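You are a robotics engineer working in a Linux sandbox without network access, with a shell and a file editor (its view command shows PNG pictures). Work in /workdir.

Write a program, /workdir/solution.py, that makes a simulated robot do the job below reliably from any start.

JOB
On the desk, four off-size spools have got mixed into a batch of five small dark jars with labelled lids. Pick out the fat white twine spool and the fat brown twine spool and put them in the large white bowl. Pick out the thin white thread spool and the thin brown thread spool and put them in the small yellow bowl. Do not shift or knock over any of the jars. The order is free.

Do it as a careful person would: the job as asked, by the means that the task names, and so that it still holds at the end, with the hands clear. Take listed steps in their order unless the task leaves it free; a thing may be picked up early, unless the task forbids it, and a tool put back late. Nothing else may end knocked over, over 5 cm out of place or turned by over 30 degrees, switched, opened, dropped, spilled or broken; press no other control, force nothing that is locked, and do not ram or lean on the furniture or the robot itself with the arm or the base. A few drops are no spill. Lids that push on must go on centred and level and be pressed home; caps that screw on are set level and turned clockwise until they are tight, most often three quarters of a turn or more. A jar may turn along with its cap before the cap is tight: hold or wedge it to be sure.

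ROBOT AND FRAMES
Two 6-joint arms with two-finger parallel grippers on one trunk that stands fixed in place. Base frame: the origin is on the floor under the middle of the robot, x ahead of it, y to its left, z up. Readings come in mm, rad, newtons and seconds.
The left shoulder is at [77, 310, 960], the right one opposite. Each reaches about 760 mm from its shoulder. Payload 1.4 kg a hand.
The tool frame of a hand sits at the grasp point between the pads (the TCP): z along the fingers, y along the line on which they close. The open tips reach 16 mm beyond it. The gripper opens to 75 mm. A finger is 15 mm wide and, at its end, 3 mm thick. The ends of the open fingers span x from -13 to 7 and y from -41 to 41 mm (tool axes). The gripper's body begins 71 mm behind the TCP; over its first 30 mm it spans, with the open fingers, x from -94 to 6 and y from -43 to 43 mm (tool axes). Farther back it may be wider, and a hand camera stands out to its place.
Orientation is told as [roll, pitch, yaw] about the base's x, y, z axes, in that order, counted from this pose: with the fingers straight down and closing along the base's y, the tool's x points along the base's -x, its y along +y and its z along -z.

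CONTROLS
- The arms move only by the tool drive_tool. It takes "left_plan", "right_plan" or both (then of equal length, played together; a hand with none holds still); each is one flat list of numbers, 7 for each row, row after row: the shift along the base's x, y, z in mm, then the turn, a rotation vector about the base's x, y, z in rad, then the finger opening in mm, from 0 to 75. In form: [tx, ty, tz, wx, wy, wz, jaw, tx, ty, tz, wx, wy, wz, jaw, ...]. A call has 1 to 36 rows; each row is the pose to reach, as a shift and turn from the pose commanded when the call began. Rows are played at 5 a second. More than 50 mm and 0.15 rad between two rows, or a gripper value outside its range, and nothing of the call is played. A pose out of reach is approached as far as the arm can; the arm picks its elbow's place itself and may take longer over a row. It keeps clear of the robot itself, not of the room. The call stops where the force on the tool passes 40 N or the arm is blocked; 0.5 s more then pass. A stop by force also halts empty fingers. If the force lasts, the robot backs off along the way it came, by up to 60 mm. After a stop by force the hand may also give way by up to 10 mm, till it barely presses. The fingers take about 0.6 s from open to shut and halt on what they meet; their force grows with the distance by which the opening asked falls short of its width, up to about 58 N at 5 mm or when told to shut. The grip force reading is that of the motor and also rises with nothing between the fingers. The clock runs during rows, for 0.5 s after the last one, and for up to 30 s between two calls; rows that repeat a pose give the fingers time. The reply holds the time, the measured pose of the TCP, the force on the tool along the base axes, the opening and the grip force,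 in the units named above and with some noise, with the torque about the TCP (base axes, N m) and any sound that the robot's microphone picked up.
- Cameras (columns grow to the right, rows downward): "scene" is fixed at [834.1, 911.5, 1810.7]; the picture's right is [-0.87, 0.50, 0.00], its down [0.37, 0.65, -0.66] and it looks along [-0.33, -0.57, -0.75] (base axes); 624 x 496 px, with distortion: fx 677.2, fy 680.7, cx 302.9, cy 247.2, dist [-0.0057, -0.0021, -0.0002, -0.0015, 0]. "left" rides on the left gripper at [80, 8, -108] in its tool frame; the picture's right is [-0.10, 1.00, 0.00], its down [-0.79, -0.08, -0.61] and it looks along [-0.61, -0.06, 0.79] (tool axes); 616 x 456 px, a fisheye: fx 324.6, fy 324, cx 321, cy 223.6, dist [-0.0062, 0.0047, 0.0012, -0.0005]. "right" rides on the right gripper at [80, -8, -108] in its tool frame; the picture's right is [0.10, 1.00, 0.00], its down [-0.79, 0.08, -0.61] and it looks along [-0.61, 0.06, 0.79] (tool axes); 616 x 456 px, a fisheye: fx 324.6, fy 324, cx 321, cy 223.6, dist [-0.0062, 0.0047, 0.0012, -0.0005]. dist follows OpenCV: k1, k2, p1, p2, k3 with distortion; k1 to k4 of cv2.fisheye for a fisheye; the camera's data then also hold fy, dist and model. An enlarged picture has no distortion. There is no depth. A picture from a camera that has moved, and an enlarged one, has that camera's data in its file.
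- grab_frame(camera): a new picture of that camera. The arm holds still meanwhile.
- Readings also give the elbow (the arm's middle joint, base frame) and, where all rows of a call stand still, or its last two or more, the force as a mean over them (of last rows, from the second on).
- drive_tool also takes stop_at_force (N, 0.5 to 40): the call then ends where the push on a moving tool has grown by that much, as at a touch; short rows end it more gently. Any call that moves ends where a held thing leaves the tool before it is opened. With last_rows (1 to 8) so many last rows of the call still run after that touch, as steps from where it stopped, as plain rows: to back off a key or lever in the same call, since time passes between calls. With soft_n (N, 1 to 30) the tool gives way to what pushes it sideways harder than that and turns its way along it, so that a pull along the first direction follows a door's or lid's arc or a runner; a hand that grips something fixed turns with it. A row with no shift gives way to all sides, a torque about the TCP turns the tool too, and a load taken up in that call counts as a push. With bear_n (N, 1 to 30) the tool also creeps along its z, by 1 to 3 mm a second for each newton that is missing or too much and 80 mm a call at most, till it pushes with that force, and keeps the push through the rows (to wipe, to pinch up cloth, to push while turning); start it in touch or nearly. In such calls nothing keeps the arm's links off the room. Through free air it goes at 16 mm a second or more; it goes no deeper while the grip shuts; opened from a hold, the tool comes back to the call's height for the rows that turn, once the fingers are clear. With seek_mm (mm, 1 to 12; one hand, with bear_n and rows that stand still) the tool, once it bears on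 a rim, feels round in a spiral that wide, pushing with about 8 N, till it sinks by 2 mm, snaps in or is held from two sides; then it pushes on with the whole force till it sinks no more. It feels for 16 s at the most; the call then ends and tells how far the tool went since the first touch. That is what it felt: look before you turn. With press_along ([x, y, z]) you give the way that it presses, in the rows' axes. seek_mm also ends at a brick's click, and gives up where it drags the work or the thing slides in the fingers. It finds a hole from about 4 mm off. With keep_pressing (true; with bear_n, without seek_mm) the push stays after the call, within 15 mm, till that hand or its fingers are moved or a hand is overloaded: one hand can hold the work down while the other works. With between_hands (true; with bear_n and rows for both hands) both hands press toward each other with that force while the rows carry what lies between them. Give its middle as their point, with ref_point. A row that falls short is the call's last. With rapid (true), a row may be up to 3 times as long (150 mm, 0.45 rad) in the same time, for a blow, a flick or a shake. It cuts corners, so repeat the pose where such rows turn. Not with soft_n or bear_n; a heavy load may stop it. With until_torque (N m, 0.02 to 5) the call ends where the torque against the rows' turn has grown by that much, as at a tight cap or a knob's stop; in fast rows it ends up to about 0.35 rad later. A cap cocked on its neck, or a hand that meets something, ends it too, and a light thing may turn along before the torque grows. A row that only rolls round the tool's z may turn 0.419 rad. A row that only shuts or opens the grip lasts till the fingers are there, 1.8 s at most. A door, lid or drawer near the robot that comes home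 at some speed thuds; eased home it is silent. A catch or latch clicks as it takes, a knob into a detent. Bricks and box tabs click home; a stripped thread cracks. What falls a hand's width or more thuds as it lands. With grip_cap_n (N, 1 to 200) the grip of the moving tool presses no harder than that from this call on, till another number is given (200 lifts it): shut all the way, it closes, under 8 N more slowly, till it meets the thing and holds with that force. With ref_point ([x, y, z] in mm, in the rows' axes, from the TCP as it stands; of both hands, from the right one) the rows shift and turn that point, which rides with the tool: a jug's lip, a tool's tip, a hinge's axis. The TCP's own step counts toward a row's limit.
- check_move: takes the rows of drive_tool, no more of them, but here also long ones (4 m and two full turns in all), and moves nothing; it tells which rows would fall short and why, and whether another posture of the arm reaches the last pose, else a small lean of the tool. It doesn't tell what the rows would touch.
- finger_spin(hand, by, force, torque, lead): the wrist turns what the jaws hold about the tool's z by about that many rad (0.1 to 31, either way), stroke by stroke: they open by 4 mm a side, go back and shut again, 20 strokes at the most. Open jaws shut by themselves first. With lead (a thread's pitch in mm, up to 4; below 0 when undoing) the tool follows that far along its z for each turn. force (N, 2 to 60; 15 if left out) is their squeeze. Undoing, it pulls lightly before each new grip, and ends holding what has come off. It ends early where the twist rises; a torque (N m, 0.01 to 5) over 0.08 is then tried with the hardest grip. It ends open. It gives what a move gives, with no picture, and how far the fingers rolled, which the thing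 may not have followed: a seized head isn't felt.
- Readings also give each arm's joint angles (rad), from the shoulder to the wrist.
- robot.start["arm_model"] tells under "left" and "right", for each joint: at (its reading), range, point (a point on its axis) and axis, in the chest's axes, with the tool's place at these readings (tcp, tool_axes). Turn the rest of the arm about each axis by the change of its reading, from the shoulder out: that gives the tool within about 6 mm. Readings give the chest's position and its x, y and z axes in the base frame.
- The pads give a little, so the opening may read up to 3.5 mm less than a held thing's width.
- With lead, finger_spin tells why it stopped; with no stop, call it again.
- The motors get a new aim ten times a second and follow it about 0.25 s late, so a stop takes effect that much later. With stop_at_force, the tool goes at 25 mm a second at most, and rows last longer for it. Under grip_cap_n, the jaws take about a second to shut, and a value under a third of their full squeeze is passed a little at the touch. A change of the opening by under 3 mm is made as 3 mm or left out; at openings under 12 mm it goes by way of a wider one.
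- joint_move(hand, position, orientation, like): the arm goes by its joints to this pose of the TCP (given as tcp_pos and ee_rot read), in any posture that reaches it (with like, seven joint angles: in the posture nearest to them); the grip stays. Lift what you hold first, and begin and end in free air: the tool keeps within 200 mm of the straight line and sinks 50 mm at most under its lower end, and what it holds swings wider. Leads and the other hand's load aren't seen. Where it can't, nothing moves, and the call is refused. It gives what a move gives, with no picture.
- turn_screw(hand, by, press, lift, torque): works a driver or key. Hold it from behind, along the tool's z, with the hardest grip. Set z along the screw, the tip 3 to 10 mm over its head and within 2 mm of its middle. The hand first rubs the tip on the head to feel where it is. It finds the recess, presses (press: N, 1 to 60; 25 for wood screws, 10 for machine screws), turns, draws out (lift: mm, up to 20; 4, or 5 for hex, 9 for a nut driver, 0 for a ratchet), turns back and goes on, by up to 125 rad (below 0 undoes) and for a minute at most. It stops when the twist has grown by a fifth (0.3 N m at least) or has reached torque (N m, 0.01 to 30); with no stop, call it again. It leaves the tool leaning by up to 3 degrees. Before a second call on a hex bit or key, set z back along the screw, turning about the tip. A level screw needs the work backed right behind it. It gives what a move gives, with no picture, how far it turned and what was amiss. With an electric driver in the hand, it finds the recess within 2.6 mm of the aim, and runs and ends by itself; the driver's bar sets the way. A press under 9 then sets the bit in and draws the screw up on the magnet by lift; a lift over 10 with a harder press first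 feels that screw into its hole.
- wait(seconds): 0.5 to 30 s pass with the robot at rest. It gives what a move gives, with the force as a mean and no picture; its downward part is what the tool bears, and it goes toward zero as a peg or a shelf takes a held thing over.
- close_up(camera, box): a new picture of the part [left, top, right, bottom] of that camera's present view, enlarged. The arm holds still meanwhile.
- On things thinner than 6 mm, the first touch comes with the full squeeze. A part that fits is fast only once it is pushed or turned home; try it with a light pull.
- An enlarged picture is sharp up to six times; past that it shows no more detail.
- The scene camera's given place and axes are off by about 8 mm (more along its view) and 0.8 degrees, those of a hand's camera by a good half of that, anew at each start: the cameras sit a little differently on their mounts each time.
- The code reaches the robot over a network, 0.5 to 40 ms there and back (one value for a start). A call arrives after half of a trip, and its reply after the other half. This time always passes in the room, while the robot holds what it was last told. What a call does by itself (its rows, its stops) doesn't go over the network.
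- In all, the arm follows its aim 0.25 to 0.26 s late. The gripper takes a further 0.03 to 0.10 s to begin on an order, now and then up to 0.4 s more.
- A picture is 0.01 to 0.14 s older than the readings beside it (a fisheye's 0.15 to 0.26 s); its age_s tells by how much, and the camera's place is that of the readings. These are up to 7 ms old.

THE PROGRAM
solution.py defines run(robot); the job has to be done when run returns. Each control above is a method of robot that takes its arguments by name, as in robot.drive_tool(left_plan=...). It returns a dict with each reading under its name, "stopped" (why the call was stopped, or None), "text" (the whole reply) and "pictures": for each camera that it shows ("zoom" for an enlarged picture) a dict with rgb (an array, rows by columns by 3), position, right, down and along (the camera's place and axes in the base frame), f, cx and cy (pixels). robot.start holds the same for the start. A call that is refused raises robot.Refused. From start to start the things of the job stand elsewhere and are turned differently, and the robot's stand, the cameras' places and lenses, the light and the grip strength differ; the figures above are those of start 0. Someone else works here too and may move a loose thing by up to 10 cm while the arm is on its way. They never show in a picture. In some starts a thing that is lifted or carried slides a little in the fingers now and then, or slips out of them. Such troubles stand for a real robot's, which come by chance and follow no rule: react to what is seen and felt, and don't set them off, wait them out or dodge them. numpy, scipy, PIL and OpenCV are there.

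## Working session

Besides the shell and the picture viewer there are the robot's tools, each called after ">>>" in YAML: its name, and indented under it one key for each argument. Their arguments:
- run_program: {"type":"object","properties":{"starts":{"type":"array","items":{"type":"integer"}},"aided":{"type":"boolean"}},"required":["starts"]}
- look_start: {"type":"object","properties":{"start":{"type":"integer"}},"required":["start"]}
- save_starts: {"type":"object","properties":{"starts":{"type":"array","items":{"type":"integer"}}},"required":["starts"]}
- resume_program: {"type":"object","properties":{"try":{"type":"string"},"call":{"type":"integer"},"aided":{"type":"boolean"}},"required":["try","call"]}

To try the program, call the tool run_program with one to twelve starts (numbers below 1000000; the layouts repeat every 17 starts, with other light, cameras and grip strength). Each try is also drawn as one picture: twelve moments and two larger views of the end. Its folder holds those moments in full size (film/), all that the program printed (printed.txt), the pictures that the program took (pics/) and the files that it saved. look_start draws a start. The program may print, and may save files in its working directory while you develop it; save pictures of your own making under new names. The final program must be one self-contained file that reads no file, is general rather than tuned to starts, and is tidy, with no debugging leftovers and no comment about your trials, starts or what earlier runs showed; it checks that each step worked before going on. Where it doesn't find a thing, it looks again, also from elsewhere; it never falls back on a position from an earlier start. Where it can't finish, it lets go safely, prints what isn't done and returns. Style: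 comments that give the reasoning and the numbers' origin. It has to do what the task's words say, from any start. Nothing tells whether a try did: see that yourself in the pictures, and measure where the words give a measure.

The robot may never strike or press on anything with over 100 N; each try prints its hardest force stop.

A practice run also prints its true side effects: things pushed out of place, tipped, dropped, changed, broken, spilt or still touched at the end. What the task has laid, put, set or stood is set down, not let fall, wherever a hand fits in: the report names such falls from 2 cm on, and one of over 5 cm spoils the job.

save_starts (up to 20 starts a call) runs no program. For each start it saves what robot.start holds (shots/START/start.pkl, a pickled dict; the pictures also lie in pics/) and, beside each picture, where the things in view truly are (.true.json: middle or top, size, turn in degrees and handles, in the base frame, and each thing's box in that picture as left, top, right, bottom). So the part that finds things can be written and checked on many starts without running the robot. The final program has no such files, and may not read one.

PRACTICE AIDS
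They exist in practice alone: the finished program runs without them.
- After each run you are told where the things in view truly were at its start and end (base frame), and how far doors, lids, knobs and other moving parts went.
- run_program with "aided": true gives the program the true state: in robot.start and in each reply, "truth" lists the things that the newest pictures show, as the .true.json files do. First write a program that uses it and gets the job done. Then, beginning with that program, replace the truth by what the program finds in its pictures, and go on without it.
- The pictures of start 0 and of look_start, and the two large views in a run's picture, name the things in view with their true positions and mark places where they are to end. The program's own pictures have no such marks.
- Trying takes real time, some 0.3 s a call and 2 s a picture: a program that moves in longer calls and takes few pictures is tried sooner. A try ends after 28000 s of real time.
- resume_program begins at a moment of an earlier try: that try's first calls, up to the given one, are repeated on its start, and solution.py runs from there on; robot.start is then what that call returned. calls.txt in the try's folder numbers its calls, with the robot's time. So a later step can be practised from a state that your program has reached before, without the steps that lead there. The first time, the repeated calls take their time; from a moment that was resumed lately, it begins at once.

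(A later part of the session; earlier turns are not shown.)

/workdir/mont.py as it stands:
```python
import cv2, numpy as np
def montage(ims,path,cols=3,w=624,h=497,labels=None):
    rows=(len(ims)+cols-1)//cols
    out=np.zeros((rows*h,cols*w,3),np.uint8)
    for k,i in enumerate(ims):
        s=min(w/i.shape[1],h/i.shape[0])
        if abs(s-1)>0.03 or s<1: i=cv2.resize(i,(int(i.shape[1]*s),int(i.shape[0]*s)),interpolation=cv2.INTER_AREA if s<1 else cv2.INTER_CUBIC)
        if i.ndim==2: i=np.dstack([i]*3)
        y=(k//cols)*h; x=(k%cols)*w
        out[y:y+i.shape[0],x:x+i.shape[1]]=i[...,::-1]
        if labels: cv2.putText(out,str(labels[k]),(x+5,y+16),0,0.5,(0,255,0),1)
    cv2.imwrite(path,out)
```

```bash
cd /workdir; grep -n "GRASP\|REST\|SETBACK\|LETGO\|DROP" runs/015_start201/verbose.txt | cut -c1-200 | head -40; awk '/DROP/{f=1} f{print; if(++n>60) exit}' runs/015_start201/verbose.txt | cut -c1-220
```

```text
9:GRASP white twine spool [545.8, 56.8, 822.0] [-0.  0.  1.] ('tilt', 30.0, 'yaw', -26.6, 'bearing', -26.6, 'open', 73.0, 'room', 12.0) 0.9s
12:SETBACK the white twine spool or a neighbour has been moved
13:GRASP white twine spool [550.5, 27.5, 822.0] [-0. -0.  1.] ('tilt', 30.0, 'yaw', -41.1, 'bearing', -29.1, 'open', 73.0, 'room', 12.0) 0.9s
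24:REST [533.5, 308.3, 798.8] wish [534.7, 308.7, 786.0] tilt 30.0 yaw 1.1 1.0s
30:REST [533.7, 308.7, 798.7] wish [534.9, 309.1, 786.0] tilt 30.0 yaw 1.1 0.9s
46:LETGO gap 1.1
51:GRASP brown twine spool [578.1, -21.5, 822.0] [-0.  0.  1.] ('tilt', 38.0, 'yaw', -31.8, 'bearing', -31.8, 'open', 73.0, 'room', 12.0) 0.6s
66:REST [475.6, 309.5, 805.2] wish [514.8, 309.5, 786.0] tilt 38.0 yaw 1.2 0.9s
70:DROP brown twine spool
74:REST [475.8, 302.0, 805.4] wish [514.9, 309.8, 786.0] tilt 38.0 yaw 1.2 0.9s
78:REST [475.6, 310.7, 805.2] wish [514.8, 310.7, 786.0] tilt 38.0 yaw 1.4 0.8s
117:SETBACK the left hand has met something on its way down
122:REST [473.5, 313.7, 808.6] wish [516.6, 313.7, 786.0] tilt 34.0 yaw 1.7 0.9s
126:REST [473.1, 313.8, 808.8] wish [516.2, 313.8, 786.0] tilt 38.0 yaw 1.7 0.9s
177:SETBACK the left hand does not come to rest where it should
182:REST [475.7, 326.8, 807.0] wish [514.8, 315.0, 786.0] tilt 38.0 yaw 1.9 0.9s
186:REST [479.3, 333.2, 806.0] wish [514.5, 313.6, 786.0] tilt 38.0 yaw 1.7 0.8s
236:SETBACK the left hand does not come to rest where it should
241:REST [473.5, 313.6, 805.6] wish [512.7, 313.6, 786.0] tilt 38.0 yaw 1.7 0.7s
245:REST [473.6, 317.1, 805.7] wish [512.8, 313.2, 786.0] tilt 38.0 yaw 1.7 0.8s
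295:SETBACK the left hand does not come to rest where it should
300:REST [472.7, 314.9, 805.2] wish [511.9, 314.9, 786.0] tilt 38.0 yaw 1.9 1.0s
304:REST [472.5, 314.3, 805.9] wish [511.7, 314.3, 786.0] tilt 38.0 yaw 1.8 0.9s
354:SETBACK the left hand does not come to rest where it should
359:REST [474.0, 328.1, 803.6] wish [509.3, 316.4, 786.0] tilt 38.0 yaw -12.9 0.9s
363:REST [473.8, 328.2, 803.6] wish [509.1, 316.5, 786.0] tilt 38.0 yaw -12.9 0.9s
385:LETGO gap 1.1
390:SETBACK the left camera does not show what the map holds
421:GRASP brown thread spool [566.5, -148.6, 817.0] [ 0. -0.  1.] ('tilt', 30.0, 'yaw', 16.6, 'bearing', 16.6, 'open', 50.6, 'room', 12.0) 0.9s
433:REST [505.6, -308.0, 792.0] wish [506.9, -308.2, 785.5] tilt 30.0 yaw -1.1 0.8s
439:REST [505.4, -308.3, 792.0] wish [506.7, -308.5, 785.5] tilt 30.0 yaw -1.1 1.0s
455:LETGO gap 2.2
460:GRASP white thread spool [601.5, -88.3, 817.0] [ 0. -0.  1.] ('tilt', 38.0, 'yaw', 21.4, 'bearing', 21.4, 'open', 50.6, 'room', 12.0) 0.6s
475:REST [470.8, -314.1, 799.0] wish [495.6, -309.1, 785.5] tilt 38.0 yaw -1.2 0.8s
481:REST [470.9, -316.6, 800.2] wish [495.8, -309.1, 785.5] tilt 38.0 yaw -1.2 0.9s
494:LETGO gap 1.7
DROP brown twine spool
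  #63 l move   lead 5.0 w 45.2 F [4.9, -0.1, -0.1]  
  #64 L19 look ok=True cam [4.9, -3.6, 4.6] [-0.6, 1.3, -0.2] wbo47 ybo63 j0 j0 j0 j0 wth41 bth43 j0 wtw60  0.7s
     load [1.3, 0.0, 4.3] [-0.62  0.   -0.78] 0.0 at [496.1, 212.3, 882.0] tilt 2.7 TRUE [([500.0, 216.0, 843.0], 0)]
REST [475.8, 302.0, 805.4] wish [514.9, 309.8, 786.0] tilt 38.0 yaw 1.2 0.9s
  #65 l move by [-20.7, 88.8, 0.0] to [474.2, 302.0, 886.3] err [1.1, -0.9, -0.3] rot [0.6, 0.2, -0.7] lead 5.3 w 45.2 F [4.4, 0.5, 0.4]  
  #66 L20 look ok=True cam [-1.9, -0.6, -1.6] [0.4, -0.5, 0.0] wbo71 ybo0 j27 j34 j18 j29 wth33 bth0 j31 wtw15  8.0s
     load [4.3, 0.0, 7.3] [-0.62  0.   -0.78] 0.18 at [474.9, 300.9, 877.1] tilt 0.8 TRUE [([480.0, 305.0, 843.0], 2)]
REST [475.6, 310.7, 805.2] wish [514.8, 310.7, 786.0] tilt 38.0 yaw 1.4 0.8s
  #67 l move by [0.0, 0.0, 10.3] to [473.7, 300.8, 895.8] err [-2.2, 0.7, -2.4]  lead 7.6 w 45.2 F [2.6, -0.5, -1.2]  
  #68 l move by [3.0, 9.3, 0.0] to [474.5, 310.7, 893.4] err [-0.5, -0.2, 3.1] rot [0.1, -0.5, 0.1] lead 4.5 w 45.2 F [2.2, -0.9, -1.6]  
  #69 L21 look ok=True cam [0.1, -0.3, -0.3] [0.1, -0.1, -0.1] wbo68 ybo0 j29 j36 j20 j29 wth36 bth0 j34 wtw6  8.2s
     load [4.3, 0.0, 10.3] [-0.62  0.   -0.78] 0.22 at [477.2, 310.1, 885.7] tilt 0.1 TRUE [([481.0, 313.0, 854.0], 2)]
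  #70 l move by [-1.0, 0.9, -15.4] to [473.2, 310.9, 881.0] err [3.9, 0.4, 7.8] rot [-0.1, -1.0, -0.3] lead -3.3 w 45.2 F [-3.1, -1.2, -0.5]  
  #71 L22 look ok=True cam [0.5, 0.1, 0.1] [0.0, -0.1, 0.3] wbo69 ybo0 j31 j33 j20 j28 wth34 bth0 j31 wtw3  7.7s
     load [4.3, 0.0, 10.3] [-0.62  0.   -0.78] 0.26 at [480.8, 312.3, 878.5] tilt 0.6 TRUE [([484.0, 315.0, 846.0], 2)]
  #72 l move by [-4.0, -1.1, 0.0] to [473.6, 311.2, 889.2] err [-2.3, 1.0, -3.5] rot [0.0, 0.6, 0.2] lead 0.2 w 45.2 F [-3.4, -0.5, -1.8]  
  #73 L23 look ok=True cam [-0.0, 1.7, 0.3] [-0.1, 0.1, -0.4] wbo70 ybo0 j28 j33 j19 j29 wth36 bth0 j32 wtw1  7.4s
     load [-13.7, 0.0, 22.3] [-0.62  0.   -0.78] 0.22 at [495.6, 313.1, 876.4] tilt 1.3 TRUE [([476.0, 315.0, 843.0], 1)]
  #74 l move by [0.0, 0.0, 15.0] to [471.2, 312.7, 900.8] err [-1.6, -1.3, -9.4]  lead 9.6 w 45.2 F [2.9, 1.3, -2.2]  
  #75 l move by [-17.6, -0.4, 0.0] to [452.0, 311.0, 891.5] err [1.7, 0.9, 4.9] rot [0.2, -0.3, 0.2] lead 4.7 w 45.2 F [6.4, 1.0, -1.6]  
  #76 L24 look ok=True cam [3.9, 3.6, -0.4] [-0.2, 0.2, -0.2] wbo74 ybo0 j27 j35 j22 j31 wth39 bth0 j32 wtw2  7.3s
     load [-12.2, 0.0, 25.3] [-0.62  0.   -0.78] 0.29 at [482.7, 315.5, 883.1] tilt 0.5 TRUE [([459.0, 316.0, 853.0], 2)]
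  #77 l move by [-6.3, -3.7, -13.3] to [451.2, 311.2, 882.3] err [-0.0, 0.5, 1.1] rot [-0.2, -0.2, -0.3] lead 3.6 w 45.2 F [3.5, 0.7, -0.5]  
  #78 L25 look ok=True cam [-0.1, 0.4, 0.2] [0.1, -0.0, 0.1] wbo72 ybo0 j26 j32 j20 j28 wth39 bth1 j27 wtw1  7.9s
     load [-12.2, 0.0, 23.8] [-0.62  0.   -0.78] 0.29 at [475.4, 312.8, 872.4] tilt 0.6 TRUE [([453.0, 313.0, 841.0], 2)]
  #79 l move by [0.9, -0.8, -22.3] to [452.0, 311.5, 861.3] err [2.6, 0.5, 6.8] rot [0.2, -1.4, 0.2] lead -3.2 w 45.2 F [-2.0, 0.3, 0.7]  
  #80 L26 look ok=True cam [-0.0, -0.1, -0.1] [0.1, -0.1, -0.0] wbo59 ybo0 j27 j33 j21 j33 wth35 bth0 j26 wtw0  9.7s
     load [-12.2, 0.0, 23.8] [-0.62  0.   -0.78] 0.27 at [479.2, 312.6, 857.7] tilt 0.9 TRUE [([458.0, 312.0, 826.0], 3)]
  #81 l move by [-2.8, -0.1, -25.7] to [451.8, 311.8, 842.6] err [9.8, 1.4, 10.8] rot [0.3, -2.6, 0.2] lead -14.0 w 45.2 F [-0.5, -1.7, 4.2]  
  #82 L27 look ok=True cam [-3.2, -2.2, -0.5] [-0.2, -0.5, 0.2] wbo56 ybo0 j44 j55 j36 j53 wth30 bth0 j31 wtw4  6.3s
     load [-12.2, 0.0, 23.8] [-0.62  0.   -0.78] 0.27 at [483.6, 312.1, 844.1] tilt 2.5 TRUE [([466.0, 312.0, 812.0], 4)]
  #83 l move by [-6.6, 0.6, 0.0] to [452.2, 311.9, 854.1] err [5.5, -1.4, 0.1] rot [-0.0, -1.5, 0.0] lead -14.1 w 45.2 F [-3.3, -1.2, 1.2]  
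  #84 L28 look ok=True cam [0.3, 0.6, -0.4] [0.1, -0.2, -0.1] wbo48 ybo0 j48 j60 j39 j48 wth32 bth0 j30 wtw3  7.5s
     load [-16.7, 0.0, 20.8] [-0.62  0.   -0.78] 0.26 at [484.3, 311.4, 848.8] tilt 1.2 TRUE []
  #85 l move by [-7.5, 1.2, 0.0] to [450.6, 312.0, 854.2] err [6.0, -0.7, 0.3] rot [-0.0, -0.8, 0.0] lead -14.4 w 45.2 F [-2.5, 0.1, 0.8]  
  #86 L29 look ok=True cam [0.4, 0.4, -0.2] [-0.1, -0.1, -0.2] wbo51 ybo0 j43 j39 j31 j45 wth28 bth0 j31 wtw-0  6.9s
     load [-18.2, 0.0, 19.3] [-0.62  0.   -0.78] 0.29 at [483.4, 311.7, 850.9] tilt 0.6 TRUE []
  #87 l move by [-6.7, 1.1, 0.0] to [450.4, 312.3, 854.6] err [3.5, -1.0, 0.9] rot [-0.2, -0.6, -0.2] lead -15.3 w 45.2 F [4.1, -0.9, 0.0]  
  #88 L30 look ok=True cam [0.6, 0.2, -0.4] [0.1, 0.0, -0.1] wbo52 ybo0 j31 j43 j24 j51 wth41 bth0 j28 wtw1  7.1s
     load [-18.2, 0.0, 19.3] [-0.62  0.   -0.78] 0.3 at [480.7, 311.9, 851.2] tilt 0.3 TRUE []
  #89 l move by [-4.1, 1.2, 0.0] to [450.4, 312.6, 855.0] err [0.5, -0.4, 0.8] rot [-0.5, -0.2, -0.2] lead -16.1 w 44.9 F [6.8, -1.2, 0.0]  
  #90 L31 look ok=True cam [0.3, 0.3, -0.1] [0.1, -0.0, 0.0] wbo50 ybo0 j39 j41 j26 j49 wth37 bth0 j29 wtw0  7.5s
     load [-18.2, 0.0, 17.8] [-0.62  0.   -0.78] 0.3 at [476.5, 313.0, 852.8] tilt 0.8 TRUE []
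  #91 l move by [0.2, 0.5, -23.6] to [451.4, 313.0, 832.1] err [-2.6, -1.7, 8.2] rot [-0.1, 0.1, -0.0] lead -24.3 w 44.9 F [-2.3, 0.0, 6.7]  
  #92 L32 look ok=True cam [-2.8, 3.6, -1.4] [-0.0, -0.6, 0.1] wbo-2 ybo0 j53 j55 j29 j41 wth40 bth0 j29 wtw0  4.8s
     load [-18.2, 0.0, 17.8] [-0.62  0.   -0.78] 0.3 at [471.7, 315.7, 837.5] tilt 0.4 TRUE []
SETBACK the left hand has met something on its way down
  #93 l move by [0.0, 0.0, 106.1] to [446.4, 315.1, 946.3] err [-26.6, 1.7, -32.3]  lead 8.0 w 44.9 F [0.8, -0.4, -1.9]  
  #94 L33 look ok=True cam [-1.3, -4.6, -7.0] [-0.2, 0.1, -0.2] wbo4 ybo39 j80 j61 j62 j55 wth43 bth54 j69 wtw0  2.4s
  #95 L34 look ok=True cam [6.7, -3.7, -16.0] [0.1, 0.1, 0.0] wbo12 ybo0 j0 j0 j0 j0 wth0 bth0 j0 wtw51  0.5s
  #96 L35 look ok=True cam [-6.0, 1.7, 17.3] [0.1, -0.1, -0.0] wbo0 ybo71 j74 j0 j63 j0 wth51 bth53 j17 wtw0  0.9s
REST [473.5, 313.7, 808.6] wish [516.6, 313.7, 786.0] tilt 34.0 yaw 1.7 0.9s
  #97 l move by [28.7, -3.8, 0.0] to [448.5, 313.0, 914.0] err [-2.5, 2.4, 6.3] rot [0.2, -0.4, -0.1] lead 1.7 w 44.9 F [-1.4, 0.3, -1.0]  
  #98 L36 look ok=True cam [16.9, 2.6, 5.7] [0.5, 1.7, -1.3] wbo65 ybo0 j31 j41 j29 j37 wth43 bth23 j22 wtw1  7.2s
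     load [-16.7, 0.0, 20.8] [-0.62  0.   -0.78] 0.31 at [486.5, 315.6, 913.7] tilt 5.8 TRUE []
REST [473.1, 313.8, 808.8] wish [516.2, 313.8, 786.0] tilt 38.0 yaw 1.7 0.9s
  #99 l move by [-14.1, -2.4, -22.8] to [447.1, 313.0, 899.4] err [3.6, -1.9, -3.2] rot [0.1, 0.5, -0.0] lead 4.9 w 44.9 F [-0.2, 1.0, -1.5]  
  #100 L37 look ok=True cam [3.8, 4.1, -1.9] [-0.4, 0.0, -0.5] wbo73 ybo0 j27 j35 j28 j30 wth38 bth2 j21 wtw5  7.8s
     load [-13.7, 0.0, 25.3] [-0.62  0.   -0.78] 0.31 at [480.7, 314.2, 882.6] tilt 1.2 TRUE []
  #101 l move by [-7.4, -0.8, -13.4] to [447.1, 313.0, 881.0] err [-0.4, 0.3, 1.4] rot [-0.2, -0.0, -0.1] lead 3.6 w 44.9 F [5.7, 0.9, -0.9]  
```

View /workdir/runs/015_start201/film.png

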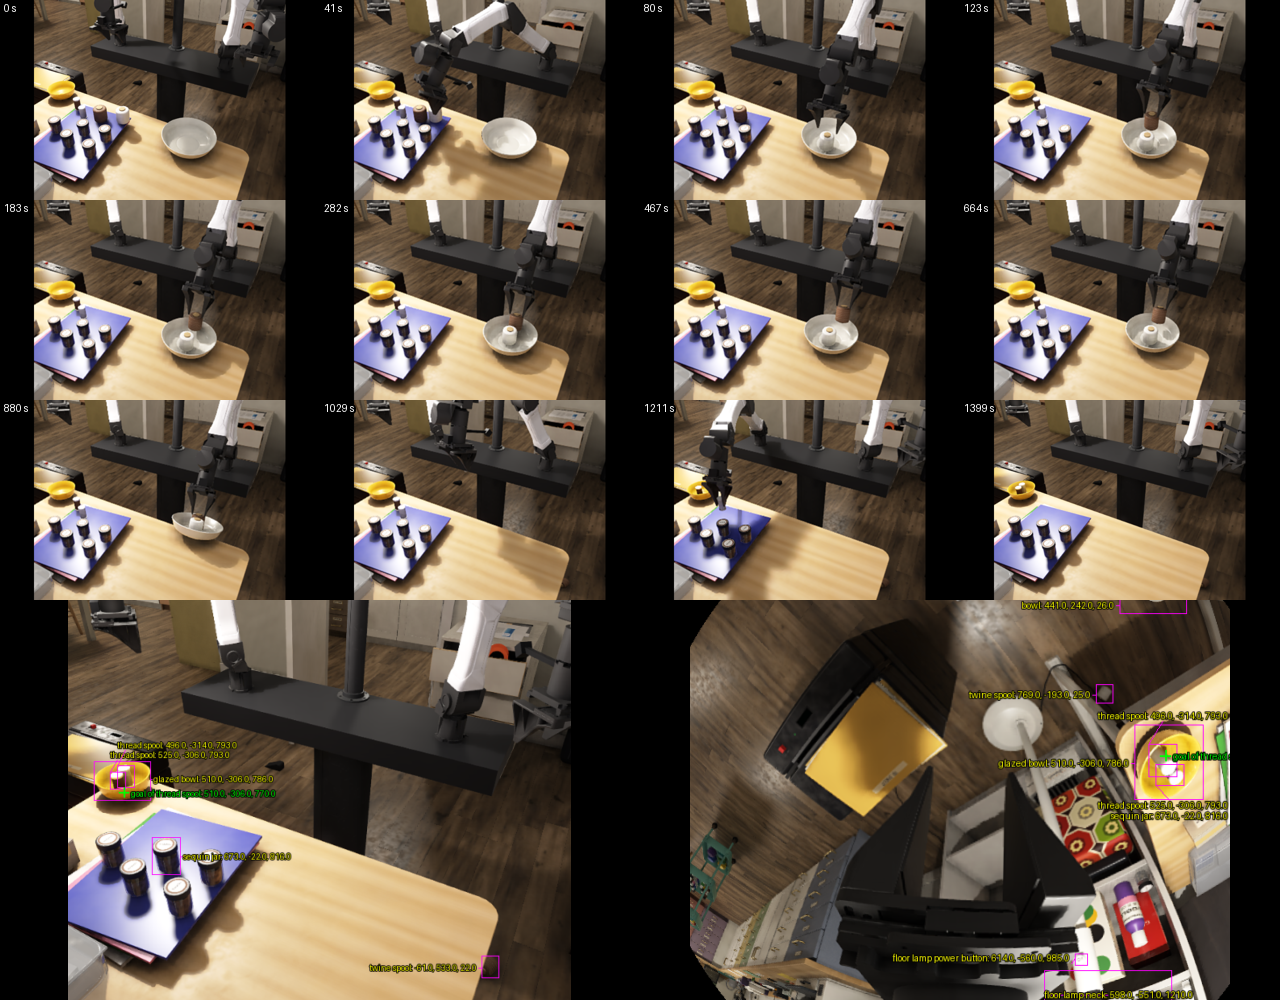

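```bash
cd /workdir && awk '/DROP/{f=1} f{print; if(++n>16) exit}' runs/015_start203/verbose.txt | cut -c1-220; echo ...; awk '/DROP white thread/{f=1} f{print; if(++n>26) exit}' runs/015_start203/verbose.txt | cut -c1-250
```

```text
DROP white twine spool
  #26 l move   lead 8.3 w 44.4 F [-0.6, -0.4, 0.0]  
  #27 l move by [0.0, 0.0, 7.4] to [492.7, 59.0, 862.5] err [-1.5, 0.5, -4.1]  lead 12.4 w 44.4 F [-0.5, -0.3, -2.8]  
  #28 l move by [4.7, 71.5, 0.0] to [495.9, 131.0, 858.4] err [2.6, -0.6, 4.2] rot [-0.1, -0.4, 0.2] lead 8.2 w 44.4 F [4.7, -2.7, -0.6]  
  #29 l move by [69.4, 128.8, 0.0] to [567.9, 259.1, 862.6] err [-1.1, -15.2, 11.3] rot [-2.1, -1.2, -1.1] lead -3.1 w 44.4 F [-4.0, -1.7, 1.4]  
  #30 L5 look ok=True cam [3.4, -2.5, 2.0] [-0.6, 0.1, -0.7] wbo55 ybo0 j26 btw24 j48 bth0 wth29 j43 j43 j42 [('white bowl', [38.7, 90.4, 0.0])] 1.2s
     load [15.9, 0.0, 28.7] [-0.5   0.   -0.87] 0.21 at [571.1, 237.8, 843.0] tilt 3.2 TRUE [([573.0, 243.0, 843.0], 6)]
REST [609.0, 349.3, 798.7] wish [610.1, 351.2, 786.0] tilt 30.0 yaw 5.3 0.8s
  #31 l move by [0.0, 0.0, 26.4] to [569.9, 239.5, 902.1] err [0.3, 13.4, -12.1]  lead 9.0 w 44.4 F [-1.6, -0.4, -1.6]  
  #32 l move by [38.2, 96.4, 0.0] to [608.4, 349.3, 890.1] err [1.4, -0.0, 13.3] rot [0.6, -1.0, -0.5] lead -4.3 w 44.4 F [-7.7, -0.7, -2.8]  
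  #33 L6 look ok=True cam [4.4, -3.1, 1.6] [0.4, 0.5, 0.5] wbo57 ybo0 j0 btw0 j49 bth0 wth0 j0 j0 j0  0.6s
     load [15.9, 0.0, 28.7] [-0.5   0.   -0.87] 0.32 at [614.5, 348.3, 871.0] tilt 0.9 TRUE [([615.0, 354.0, 870.0], 4)]
REST [609.0, 349.4, 798.7] wish [610.2, 351.3, 786.0] tilt 30.0 yaw 5.3 1.0s
  #34 l move by [-5.1, 1.7, -30.4] to [608.5, 349.4, 873.4] err [1.6, -0.6, 1.9] rot [0.3, -0.1, 0.3] lead -6.2 w 44.4 F [-1.5, -0.6, 0.8]  
  #35 L7 look ok=True cam [-0.2, 1.2, -0.5] [-0.1, -0.2, -0.0] wbo65 ybo0 j0 btw0 j44 bth0 wth0 j0 j0 j0  0.3s
     load [15.9, 0.0, 28.7] [-0.5   0.   -0.87] 0.32 at [610.9, 350.0, 842.5] tilt 0.3 TRUE [([612.0, 356.0, 842.0], 4)]
  #36 l move by [-1.2, -0.4, -16.0] to [608.9, 349.4, 859.3] err [-0.1, 0.3, 1.2] rot [-0.0, -0.2, 0.2] lead -7.5 w 44.4 F [-0.6, -0.4, 1.4]  
...
DROP white thread spool
SETBACK the white thread spool has slipped out of the fingers
  #133 r move   lead 5.0 w 0.0 F [1.3, 0.1, -0.4]  
  #134 r move by [0.0, 0.0, 43.7] to [516.3, -285.0, 917.0] err [-1.8, -0.5, -3.8]  lead 8.8 w 0.0 F [-0.5, 0.5, -1.6]  
  #135 r move by [-284.4, -194.4, 96.8] to [230.1, -479.9, 1010.0] err [3.4, 0.4, 6.8] rot [-0.5, -0.7, 0.3] lead 2.0 w 0.0 F [0.2, 1.4, -1.3]  
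  #136 L42 look ok=True cam [-1.4, -5.6, -8.0] [-0.2, -0.1, -0.3] wbo33 ybo65 j67 j63 j63 j46 j52 wtw13 btw0 bth53  32.7s
  #137 L43 look ok=True cam [-4.2, -0.2, 0.7] [0.1, -0.2, 0.2] wbo75 ybo0 j0 j0 j53 j0 j54 wtw58 btw48 bth0  19.3s
  #138 L44 look ok=True cam [0.4, -0.8, 0.3] [-0.0, -0.1, -0.1] wbo0 ybo72 j67 j0 j67 j39 j36 wtw0 btw0 bth55  15.1s
  #139 L45 look ok=True cam [-1.5, -1.9, 0.7] [0.1, -0.1, 0.0] wbo0 ybo81 j64 j0 j8 j0 j0 wtw0 btw0 bth54  11.9s
  #140 L46 look ok=True cam [0.3, 0.7, -1.0] [-0.1, -0.0, -0.0] wbo0 ybo72 j69 j67 j68 j48 j55 wtw0 btw0 bth57  18.8s
  #141 L47 look ok=True cam [-0.9, 2.2, 2.3] [0.0, -0.1, 0.1] wbo59 ybo30 j0 j64 j65 j4 j54 wtw53 btw51 bth0  23.6s
  #142 L48 look ok=True cam [-0.8, -0.3, -0.8] [-0.0, -0.0, -0.0] wbo77 ybo0 j0 j0 j0 j0 j0 wtw62 btw55 bth0  16.4s
  #143 L49 look ok=True cam [-0.1, -1.7, -0.4] [0.0, -0.0, 0.0] wbo0 ybo74 j67 j68 j68 j48 j55 wtw0 btw0 bth55  17.6s
  #144 L50 look ok=True cam [-0.5, 1.4, 1.0] [0.0, -0.1, 0.0] wbo34 ybo60 j69 j64 j64 j48 j54 wtw32 btw0 bth53  33.1s
  #145 L51 look ok=True cam [-0.1, -0.0, -0.5] [-0.0, 0.0, -0.0] wbo53 ybo0 j53 j63 j64 j48 j54 wtw59 btw6 bth0  25.0s
  #146 L52 look ok=True cam [-0.2, -0.1, 1.2] [0.1, -0.1, -0.0] wbo77 ybo73 j62 j56 j57 j44 j50 wtw66 btw56 bth50  15.7s
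  #147 l move by [210.5, -393.6, -54.3] to [443.4, 84.1, 960.0] err [-2.7, 2.4, 7.5] rot [-0.5, -0.8, 0.4] lead -2.3 w 62.2 F [-4.6, 2.8, -1.7]  
  #148 L53 look ok=True cam [-6.8, -3.0, -2.1] [0.5, -0.6, 0.9] wbo46 ybo49 j28 j3 j48 j41 j40 wtw22 btw12 bth58  9.4s
  #149 l move by [-12.3, -34.1, -6.0] to [423.2, 51.7, 960.0] err [-0.4, 1.9, -0.4] rot [0.3, -0.1, 0.1] lead -1.9 w 62.2 F [-2.9, 2.2, -0.9]  
  #150 L54 look ok=True cam [-0.3, 0.3, 1.0] [0.2, 0.2, -0.0] wbo34 ybo37 j44 j32 j49 j31 j32 wtw3 btw0 bth40  9.0s
  #151 l move by [35.9, 286.0, -0.1] to [458.1, 340.0, 960.0] err [0.6, -3.1, 1.0] rot [-0.2, 0.1, -0.6] lead -2.9 w 62.2 F [-4.4, -0.1, -2.6]  
  #152 L55 look ok=True cam [0.5, -0.8, -1.4] [0.1, -1.3, -0.6] wbo76 ybo0 j34 j41 j34 j37 j41 wtw51 btw69 bth0  9.7s
  #153 l move by [-152.4, -348.3, -2.1] to [308.7, -13.2, 960.0] err [1.7, 2.7, -0.5] rot [-0.1, -0.1, 0.2] lead -2.4 w 62.2 F [0.0, 1.7, 0.0]  
  #154 L56 look ok=True cam [-1.5, -1.0, 2.7] [1.1, 1.1, 0.8] wbo0 ybo50 j0 j43 j43 j41 j41 wtw0 btw0 bth51  6.6s
  #155 l move by [133.7, 190.9, 0.7] to [442.2, 181.9, 960.0] err [-1.4, -2.2, -2.0] rot [0.1, 0.1, -0.4] lead -0.4 w 62.2 F [-2.0, 0.5, 0.0]  
  #156 L57 look ok=True cam [1.0, -1.1, 0.3] [0.0, -0.4, -0.6] wbo76 ybo43 j24 j41 j14 j0 j31 wtw50 btw62 bth49 wth46 [('NEW', 'white thread spool', [594.1, 332.4, 793.5], [-0.6, -0.3, 0.7])] 7.7s
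  #157 l move by [-212.0, 302.6, 50.9] to [230.1, 480.1, 1010.0] err [1.4, -1.2, -0.6] rot [-0.0, -0.2, 0.1] lead 0.3 w 62.2 F [-1.6, -2.3, -1.9]  
```

```bash
cd /workdir && awk '/DROP/{c++} c>=2{print; if(++n>62) exit}' runs/015_start205/verbose.txt | cut -c1-230
```

```text
DROP white twine spool
SETBACK the white twine spool has slipped out of the fingers
  #157 l move   lead 4.8 w 0.0 F [1.2, -1.0, -0.8]  
  #158 l move by [0.0, 0.0, 31.8] to [471.2, 98.1, 917.2] err [-0.1, 0.0, -3.4]  lead 8.2 w 0.0 F [0.3, 0.4, -2.0]  
  #159 l move by [-241.0, 382.1, 96.2] to [230.1, 480.2, 1010.0] err [3.2, -3.0, 7.3] rot [0.7, -1.1, -0.2] lead 0.8 w 0.0 F [-1.2, -2.4, -1.7]  
  #160 L54 look ok=True cam [5.1, -5.7, -2.7] [0.0, 0.1, -0.6] ybo66 wbo32 j81 j60 j53 j49 j74 btw0 wth53 bth52 wtw55 [('NEW', 'white twine spool', [424.6, 120.0, 784.5], [-0.9, 0.5, 0.0])] 38.4s
  #161 L55 look ok=True cam [-3.9, 1.3, 3.8] [0.2, -0.2, 0.3] ybo0 wbo67 j81 j0 j0 j0 j0 btw68 wth0 bth0 wtw56  1.9s
  #162 L56 look ok=True cam [2.4, -1.8, -1.1] [-0.1, 0.1, -0.2] ybo74 wbo0 j79 j0 j55 j53 j78 btw0 wth60 bth52 wtw0  1.7s
  #163 l move by [207.9, -396.9, -57.3] to [441.2, 80.3, 960.0] err [-1.2, 4.7, 3.5] rot [0.1, -0.3, 0.6] lead -2.7 w 0.0 F [-5.0, 4.1, -1.6]  
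  #164 L57 look ok=True cam [2.7, -0.5, 4.9] [-0.1, 0.5, 0.6] ybo58 wbo60 j44 j45 j0 j0 j0 btw68 wth44 bth44 wtw46  0.5s
GRASP white twine spool [421.9, 120.3, 784.5] [-0.88  0.47 -0.01] ('tilt', 14.0, 'yaw', -32.4, 'bearing', -26.4, 'open', 75.0, 'room', 10.5) 0.5s
  #165 l move by [-20.6, 35.0, -57.8] to [421.9, 120.3, 910.0] err [-0.1, -3.1, -5.0] rot [1.1, 0.8, -0.1] lead 2.3 w 74.5 F [3.4, -2.9, 1.4]  
  #166 L58 look ok=True cam [-1.4, -1.9, -0.2] [-0.0, 0.0, -0.3] ybo0 wbo58 j36 j0 j0 j4 j32 btw68 wth0 bth0 wtw55  1.5s
  #167 l move by [1.9, 5.5, -24.4] to [422.0, 120.3, 880.4] err [0.2, 0.3, 0.8] rot [-0.3, -0.0, -0.3] lead 1.5 w 74.5 F [2.3, -3.2, 0.9]  
  #168 L59 look ok=True cam [-0.4, -0.4, 0.5] [0.1, 0.0, 0.1] ybo0 wbo57 j38 j0 j0 j0 j11 btw66 wth0 bth0 wtw65  1.4s
  #169 l move by [0.2, -0.2, -25.0] to [422.0, 120.2, 856.6] err [1.7, -0.6, 7.5] rot [-0.7, -1.1, -0.1] lead -5.9 w 74.5 F [-0.5, -0.2, 1.1]  
  #170 L60 look ok=True cam [0.1, 0.7, -0.1] [-0.1, -0.0, -0.1] ybo0 wbo57 j33 j0 j0 j0 j0 btw55 wth0 bth0 wtw65  1.3s
  #171 l move by [-1.9, 0.2, -28.9] to [421.9, 120.2, 835.3] err [-0.2, 0.4, -0.3] rot [-0.2, -0.1, -0.2] lead -5.7 w 74.5 F [0.2, -0.2, 2.0]  
  #172 L61 look ok=True cam [-0.1, 0.6, 0.3] [-0.3, -0.1, 0.1] ybo0 wbo58 j0 j0 j0 j0 j0 btw33 wth0 bth0 wtw65  6.0s
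  #173 l move by [0.0, -0.7, -29.3] to [421.9, 120.2, 806.5] err [-0.5, 0.1, -0.1] rot [0.2, 0.4, 0.2] lead -5.6 w 74.5 F [-1.0, 1.1, 0.4]  
  #174 L62 look ok=True cam [0.6, 2.3, -0.1] [-0.3, -0.0, -0.1] ybo0 wbo48 j0 j0 j0 j0 j0 btw23 wth0 bth0 wtw67  4.5s
  #175 l move by [-0.1, -1.8, -22.0] to [421.9, 120.2, 784.7] err [1.7, 0.3, 0.2] rot [-0.3, 0.0, 0.0] lead -5.7 w 74.5 F [-0.1, 0.3, 1.8]  
  #176 L63 look ok=True cam [0.3, 0.1, 0.5] [-0.1, 0.1, -0.0] ybo0 wbo48 j0 j0 j0 j0 j0 btw14 wth0 bth0 wtw64  2.6s
  #177 l move   lead -5.0 w 45.1 F [1.8, -0.2, 1.6]  
  #178 l move   lead -4.9 w 75.0 F [0.3, -0.2, 1.4]  
SETBACK the fingers have missed the white twine spool
GRASP white twine spool [421.9, 120.2, 784.9] [-0.88  0.47  0.  ] ('tilt', 22.0, 'yaw', -32.4, 'bearing', -26.4, 'open', 75.0, 'room', 10.5) 0.5s
  #179 l move by [0.0, 0.0, 142.5] to [423.4, 120.2, 926.9] err [-3.2, 2.6, -11.6]  lead 6.7 w 75.0 F [-0.9, 1.0, -2.0]  
  #180 l move by [1.7, -2.5, -5.3] to [421.9, 120.2, 910.0] err [1.7, 0.0, 4.2] rot [0.4, -0.3, 0.0] lead 2.5 w 75.0 F [4.9, -1.6, -0.1]  
  #181 L64 look ok=True cam [0.1, -1.3, -2.1] [0.5, 0.2, 0.3] ybo34 wbo57 j39 j17 j39 j47 j33 btw65 wth0 bth-0 wtw67  1.4s
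  #182 l move by [-1.8, 0.1, -25.5] to [421.9, 120.1, 885.6] err [-0.3, -0.7, 4.7] rot [-0.2, -0.7, 0.0] lead -2.3 w 75.0 F [1.5, 0.6, 2.1]  
  #183 L65 look ok=True cam [-0.9, -0.9, -0.4] [-0.0, -0.2, 0.0] ybo32 wbo56 j41 j14 j34 j51 j34 btw61 wth0 bth0 wtw66  1.4s
  #184 l move by [0.8, 1.6, -27.2] to [421.9, 120.1, 863.2] err [-1.5, -1.2, 2.1] rot [-0.4, -0.5, 0.1] lead -4.4 w 75.0 F [-2.0, -0.3, 1.4]  
  #185 L66 look ok=True cam [-0.6, -0.5, 0.3] [-0.1, -0.1, -0.2] ybo20 wbo54 j39 j0 j6 j45 j34 btw50 wth0 bth0 wtw69  1.1s
  #186 l move by [2.2, 2.0, -28.8] to [421.9, 120.1, 837.1] err [1.4, -1.6, 1.8] rot [-0.2, -0.0, 0.0] lead -6.1 w 75.0 F [-0.8, -1.2, 2.3]  
  #187 L67 look ok=True cam [-0.0, 0.0, 0.3] [-0.2, -0.0, -0.0] ybo0 wbo54 j34 j0 j0 j0 j0 btw31 wth0 bth0 wtw64  6.1s
  #188 l move by [-1.4, 1.9, -30.8] to [421.8, 120.1, 808.6] err [0.4, 0.8, -1.5] rot [-0.2, -0.0, 0.1] lead -4.6 w 75.0 F [0.2, -0.8, 1.4]  
  #189 L68 look ok=True cam [0.3, 0.4, 0.1] [-0.3, 0.1, -0.0] ybo0 wbo48 j0 j0 j0 j0 j0 btw25 wth0 bth0 wtw63  3.1s
  #190 l move by [-0.5, -0.7, -22.3] to [421.8, 120.2, 785.1] err [1.1, -0.3, 0.5] rot [-0.0, 0.3, 0.1] lead -5.1 w 75.0 F [-0.2, 0.3, 2.1]  
  #191 L69 look ok=True cam [0.5, 1.2, 0.7] [-0.1, 0.2, 0.1] ybo0 wbo38 j0 j0 j0 j0 j0 btw17 wth0 bth0 wtw52  2.1s
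  #192 l move   lead -4.0 w 44.8 F [-1.4, 1.4, 2.1]  
  #193 l move   lead -4.0 w 74.8 F [-0.8, 0.9, 0.9]  
SETBACK the fingers have missed the white twine spool
GRASP white twine spool [421.8, 120.2, 785.1] [-0.88  0.47  0.01] ('tilt', 22.0, 'yaw', -32.5, 'bearing', -26.5, 'open', 75.0, 'room', 10.5) 0.5s
  #194 l move by [0.0, 0.0, 141.0] to [422.5, 121.1, 926.0] err [-3.8, 2.8, -12.1]  lead 8.1 w 74.8 F [0.6, 0.0, -2.3]  
  #195 l move by [3.2, -3.8, -3.9] to [421.8, 120.2, 910.0] err [2.4, -0.0, 5.3] rot [-0.1, -0.6, 0.0] lead 2.8 w 74.8 F [1.6, 1.0, -0.6]  
  #196 L70 look ok=True cam [0.1, -1.2, -0.4] [0.5, 0.1, 0.3] ybo36 wbo58 j38 j23 j39 j50 j33 btw65 wth0 bth3 wtw66  1.5s
  #197 l move by [-2.6, 0.3, -25.9] to [422.2, 120.4, 888.2] err [1.0, -1.0, 8.0] rot [-0.3, -1.2, -0.0] lead -5.2 w 74.8 F [0.2, 0.0, 1.7]  
  #198 L71 look ok=True cam [-0.6, -0.8, -0.1] [0.1, -0.2, -0.1] ybo33 wbo57 j39 j14 j41 j47 j34 btw62 wth0 bth0 wtw65  1.3s
  #199 l move by [-0.4, 1.9, -28.4] to [422.2, 120.5, 867.8] err [-0.5, -1.4, 0.9] rot [-0.1, 0.1, -0.0] lead -6.1 w 74.8 F [-1.2, -0.1, 1.5]  
  #200 L72 look ok=True cam [-0.4, -0.6, -0.0] [0.0, -0.1, -0.2] ybo19 wbo56 j37 j0 j7 j48 j34 btw52 wth0 bth0 wtw68  1.4s
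  #201 l move by [1.1, 2.3, -28.9] to [422.2, 120.6, 839.9] err [1.6, -0.3, -0.3] rot [-0.2, -0.1, 0.1] lead -5.7 w 74.8 F [-0.7, -0.4, 2.9]  
  #202 L73 look ok=True cam [-0.2, 0.3, 0.1] [-0.2, 0.0, 0.1] ybo7 wbo57 j41 j0 j0 j0 j0 btw35 wth0 bth0 wtw69  6.3s
  #203 l move by [-1.5, 0.1, -28.9] to [422.1, 120.5, 810.9] err [1.3, 0.1, -0.3] rot [0.1, 0.1, 0.0] lead -5.5 w 74.8 F [-0.2, -0.5, 1.6]  
  #204 L74 look ok=True cam [0.4, 1.3, 0.1] [-0.5, 0.0, -0.1] ybo0 wbo47 j0 j0 j0 j0 j0 btw23 wth0 bth0 wtw64  3.6s
  #205 l move by [-1.6, -0.6, -26.0] to [422.1, 120.7, 785.3] err [-0.3, 0.0, -0.4] rot [-0.4, 0.2, -0.2] lead -5.0 w 74.8 F [0.0, 0.5, 1.9]  
  #206 L75 look ok=True cam [0.5, 0.8, 0.4] [-0.1, 0.1, 0.1] ybo0 wbo40 j0 j0 j0 j0 j0 btw16 wth0 bth0 wtw55  2.0s
  #207 l move   lead -2.9 w 44.8 F [-0.3, 0.9, 1.5]  
  #208 l move   lead -2.9 w 74.8 F [1.1, 0.1, 1.1]  
SETBACK the fingers have missed the white twine spool
  #209 l move by [0.0, 0.0, 141.7] to [421.5, 122.3, 924.9] err [-3.3, 1.5, -9.2]  lead 6.3 w 74.8 F [-0.3, 1.1, -1.9]  
  #210 l move by [-188.1, 356.4, 94.3] to [230.1, 480.2, 1010.0] err [1.7, -2.6, 5.0] rot [0.5, -0.7, -0.2] lead 1.3 w 74.8 F [-1.0, -1.6, -1.4]  
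  #211 L76 look ok=True cam [3.3, -1.8, -0.6] [0.1, 0.3, -0.0] ybo70 wbo31 j80 j59 j53 j49 j74 btw0 wth55 bth55 wtw50  3.0s
```

```bash
cd /workdir && awk '/DROP/{c++} c>=1{print; if(++n>24) exit}' runs/015_start206/verbose.txt | cut -c1-250;  grep -n "GRASP\|REST\|SETBACK\|LETGO\|DROP\|NEW" runs/015_start206/verbose.txt | cut -c1-260 | tail -n +8; python show.py 015_start203 44,45,46,56,43,53
```

```text
DROP white twine spool
SETBACK the white twine spool has slipped out of the fingers
  #27 l move   lead 7.7 w 0.0 F [2.9, -1.0, -0.3]  
  #28 l move by [0.0, 0.0, 50.5] to [503.3, 57.7, 914.3] err [-0.4, 1.3, -1.3]  lead 9.0 w 0.0 F [-0.9, 0.7, -2.4]  
  #29 l move by [-273.1, 420.9, 97.0] to [229.8, 479.9, 1010.0] err [1.8, -3.1, 9.0] rot [0.5, -0.9, -0.1] lead -0.1 w 0.0 F [-1.8, -2.5, -2.3]  
  #30 L5 look ok=True cam [8.1, -2.6, 0.2] [0.1, 0.4, -0.3] ybo69 wbo38 j67 btw64 bth57 j54 j52 j51 j49 wth47 wtw43 [('NEW', 'white twine spool', [607.7, -417.3, 786.9], [1.0, -0.1, 0.0])] 33.4s
  #31 L6 look ok=True cam [1.2, -1.0, 1.1] [0.1, 0.0, -0.1] ybo0 wbo74 j0 btw44 bth0 j0 j0 j0 j20 wth10 wtw0  1.2s
  #32 L7 look ok=True cam [0.2, 0.6, 0.8] [-0.0, 0.1, 0.0] ybo86 wbo0 j63 btw63 bth54 j55 j0 j52 j13 wth48 wtw31  7.0s
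  #33 l move by [205.5, -403.4, -59.0] to [437.1, 73.4, 960.0] err [-1.2, 3.3, 2.3] rot [-0.3, -0.3, 0.5] lead -2.4 w 0.0 F [-4.8, 2.7, -1.0]  
  #34 L8 look ok=True cam [3.1, -2.8, 4.6] [-0.1, 0.6, 0.1] ybo74 wbo54 j0 btw62 bth46 j0 j41 j0 j40 wth43 wtw-4  0.8s
GRASP brown twine spool [538.7, -64.8, 822.0] [-0.  0.  1.] ('tilt', 34.0, 'yaw', -49.3, 'bearing', -37.3, 'open', 73.0, 'room', 12.0) 0.7s
  #35 l move by [100.5, -138.9, -56.2] to [538.7, -64.8, 910.0] err [2.1, 0.3, 3.8] rot [0.5, -0.3, 0.6] lead -6.2 w 73.5 F [-6.7, 5.1, -1.3]  
  #36 L9 look ok=True cam [0.5, 3.2, -6.4] [-0.2, -0.1, -0.2] ybo60 wbo0 j46 btw65 bth54 j49 j55 j56 j55 wth55 wtw-0 [('brown twine spool', [23.8, 52.0, 0.0])] 1.7s
SETBACK the brown twine spool or a neighbour has been moved
GRASP brown twine spool [562.6, -12.8, 822.0] [ 0. -0.  1.] ('tilt', 34.0, 'yaw', -19.9, 'bearing', -31.9, 'open', 73.0, 'room', 12.0) 0.7s
  #37 l move by [0.0, 0.0, 20.5] to [541.1, -61.7, 928.2] err [1.0, -1.0, 1.5]  lead -7.7 w 73.5 F [-0.6, -0.3, 1.0]  
  #38 l move by [20.5, 49.9, -19.7] to [562.6, -12.8, 910.0] err [-4.8, -2.0, -16.6] rot [0.4, 1.6, -1.3] lead 8.9 w 73.5 F [2.0, -1.9, -0.4]  
  #39 L10 look ok=True cam [-4.0, -3.3, 1.8] [0.8, 0.1, -0.4] ybo81 wbo0 j14 btw67 bth48 j45 j32 j52 j51 wth61 wtw-5  1.2s
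  #40 l move by [9.3, 5.3, -16.5] to [562.6, -12.8, 877.6] err [-0.8, 0.0, 0.2] rot [0.1, 0.1, 0.1] lead 8.8 w 73.5 F [8.8, -6.8, 0.2]  
  #41 L11 look ok=True cam [-0.8, 0.6, -1.4] [0.1, 0.0, -0.1] ybo81 wbo0 j0 btw66 bth51 j46 j4 j52 j41 wth60 wtw-4  1.0s
  #42 l move by [1.5, -0.6, -22.1] to [562.4, -12.8, 854.1] err [1.5, -1.6, 11.5] rot [-0.5, -0.9, -0.0] lead -2.8 w 73.5 F [2.0, -1.9, 1.1]  
  #43 L12 look ok=True cam [0.2, -0.0, 1.3] [-0.1, -0.2, 0.1] ybo80 wbo0 j0 btw66 bth48 j49 j4 j52 j37 wth60 wtw-4  1.2s
  #44 l move by [-1.9, 1.5, -17.7] to [562.4, -12.8, 849.7] err [1.6, -1.4, 6.8] rot [-0.5, -0.8, 0.1] lead -9.6 w 73.5 F [-1.6, 0.4, 1.5]  
  #45 L13 look ok=True cam [0.4, 0.2, 0.1] [-0.1, -0.1, -0.0] ybo70 wbo0 j0 btw60 bth42 j47 j0 j45 j35 wth60 wtw2  1.0s
  #46 l move by [-1.9, 1.2, -24.7] to [562.4, -12.8, 832.0] err [-0.1, 1.2, -1.5] rot [0.1, 0.1, -0.0] lead -8.1 w 73.5 F [-0.1, 0.5, 2.4]  
36:GRASP brown twine spool [562.6, -12.8, 822.0] [ 0. -0.  1.] ('tilt', 34.0, 'yaw', -19.9, 'bearing', -31.9, 'open', 73.0, 'room', 12.0) 0.7s
49:REST [513.2, 251.0, 798.6] wish [514.3, 252.8, 786.0] tilt 34.0 yaw -5.9 0.8s
55:REST [513.1, 251.1, 798.7] wish [514.3, 252.9, 786.0] tilt 34.0 yaw -5.9 0.9s
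68:LETGO gap 1.0
73:GRASP white twine spool [608.1, -416.7, 786.2] [ 1.   -0.08  0.04] None 0.3s
82:GRASP white twine spool [608.3, -415.8, 786.2] [ 1.   -0.08  0.04] ('tilt', 30.0, 'yaw', -5.9, 'bearing', -11.9, 'open', 60.5, 'room', 4.5) 0.3s
87:SETBACK the white twine spool is not where it was
90:  #82 L24 look ok=True cam [-0.4, 2.8, -0.7] [-0.1, 0.0, 0.1] ybo68 wbo37 j67 bth58 j53 j52 j51 j49 wth57 btw65 wtw40 [('yellow bowl', [7.2, 8.6, 0.0]), ('NEW', 'white twine spool', [664.5, -423.7, 784.9], [-1.0, 0.2, 0.1])] 32.5s
95:GRASP white thread spool [539.2, -121.6, 817.0] [0. 0. 1.] ('tilt', 30.0, 'yaw', 20.4, 'bearing', 20.4, 'open', 50.6, 'room', 12.0) 1.0s
107:REST [564.0, -318.7, 792.1] wish [565.3, -319.2, 785.5] tilt 30.0 yaw -2.2 0.8s
113:REST [564.8, -319.2, 792.1] wish [566.2, -319.6, 785.5] tilt 30.0 yaw -2.2 0.8s
129:LETGO gap 2.8
134:GRASP brown thread spool [606.7, -155.5, 817.0] [-0. -0.  1.] ('tilt', 30.0, 'yaw', 14.8, 'bearing', 14.8, 'open', 50.6, 'room', 12.0) 0.8s
147:REST [537.1, -311.5, 795.9] wish [554.5, -319.0, 785.5] tilt 30.0 yaw -2.2 0.8s
153:REST [534.9, -324.4, 796.7] wish [554.8, -319.5, 785.5] tilt 30.0 yaw -2.2 0.8s
175:LETGO gap -2.3
183:GRASP white twine spool [665.0, -425.5, 786.8] [-0.96  0.22  0.18] None 0.3s
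187:GRASP white twine spool [665.3, -425.7, 787.8] [-0.96  0.21  0.2 ] ('tilt', 42.0, 'yaw', -5.7, 'bearing', -11.7, 'open', 75.0, 'room', 9.6) 0.3s
190:SETBACK the white twine spool is not where it was
192:  #159 L57 look ok=True cam [5.9, 1.7, -1.6] [-0.1, 0.1, -0.4] ybo62 wbo38 j65 j64 j51 j50 j50 btw64 wth54 bth56 wtw42 [('NEW', 'white twine spool', [661.2, -424.6, 784.9], [-1.0, 0.2, 0.1])] 31.8s
197:GRASP white twine spool [660.8, -424.4, 784.3] [-0.97  0.22  0.12] None 0.3s
201:GRASP white twine spool [660.6, -426.2, 784.5] [-0.97  0.21  0.12] ('tilt', 42.0, 'yaw', -5.9, 'bearing', -11.9, 'open', 75.0, 'room', 9.7) 0.3s
208:SETBACK the right camera does not show what the map holds
216:GRASP white twine spool [660.7, -425.8, 783.5] [-0.97  0.2   0.11] None 0.3s
220:GRASP white twine spool [660.8, -425.6, 783.3] [-0.97  0.22  0.1 ] ('tilt', 42.0, 'yaw', -5.8, 'bearing', -11.8, 'open', 75.0, 'room', 9.5) 0.3s
225:SETBACK the white twine spool is not where it was
228:  #189 L72 look ok=True cam [0.4, 0.8, -1.4] [-0.1, 0.0, -0.0] ybo63 wbo37 j65 j65 j52 j51 j50 btw65 wth56 bth56 wtw41 [('NEW', 'white twine spool', [602.7, -429.6, 781.4], [1.0, -0.1, 0.0])] 29.3s
233:GRASP white twine spool [603.1, -429.4, 780.6] [ 1.   -0.09  0.  ] None 0.3s
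237:GRASP white twine spool [603.5, -428.7, 780.9] [ 1.   -0.09  0.  ] ('tilt', 30.0, 'yaw', -7.3, 'bearing', -13.3, 'open', 65.2, 'room', 6.0) 0.2s
240:SETBACK the white twine spool is not where it was
242:  #200 L78 look ok=True cam [1.3, 1.0, -1.6] [-0.1, 0.0, -0.1] ybo63 wbo38 j65 j65 j52 j51 j50 btw65 wth54 bth56 wtw43 [('NEW', 'white twine spool', [660.7, -424.6, 785.0], [-1.0, 0.2, 0.1])] 27.7s
```

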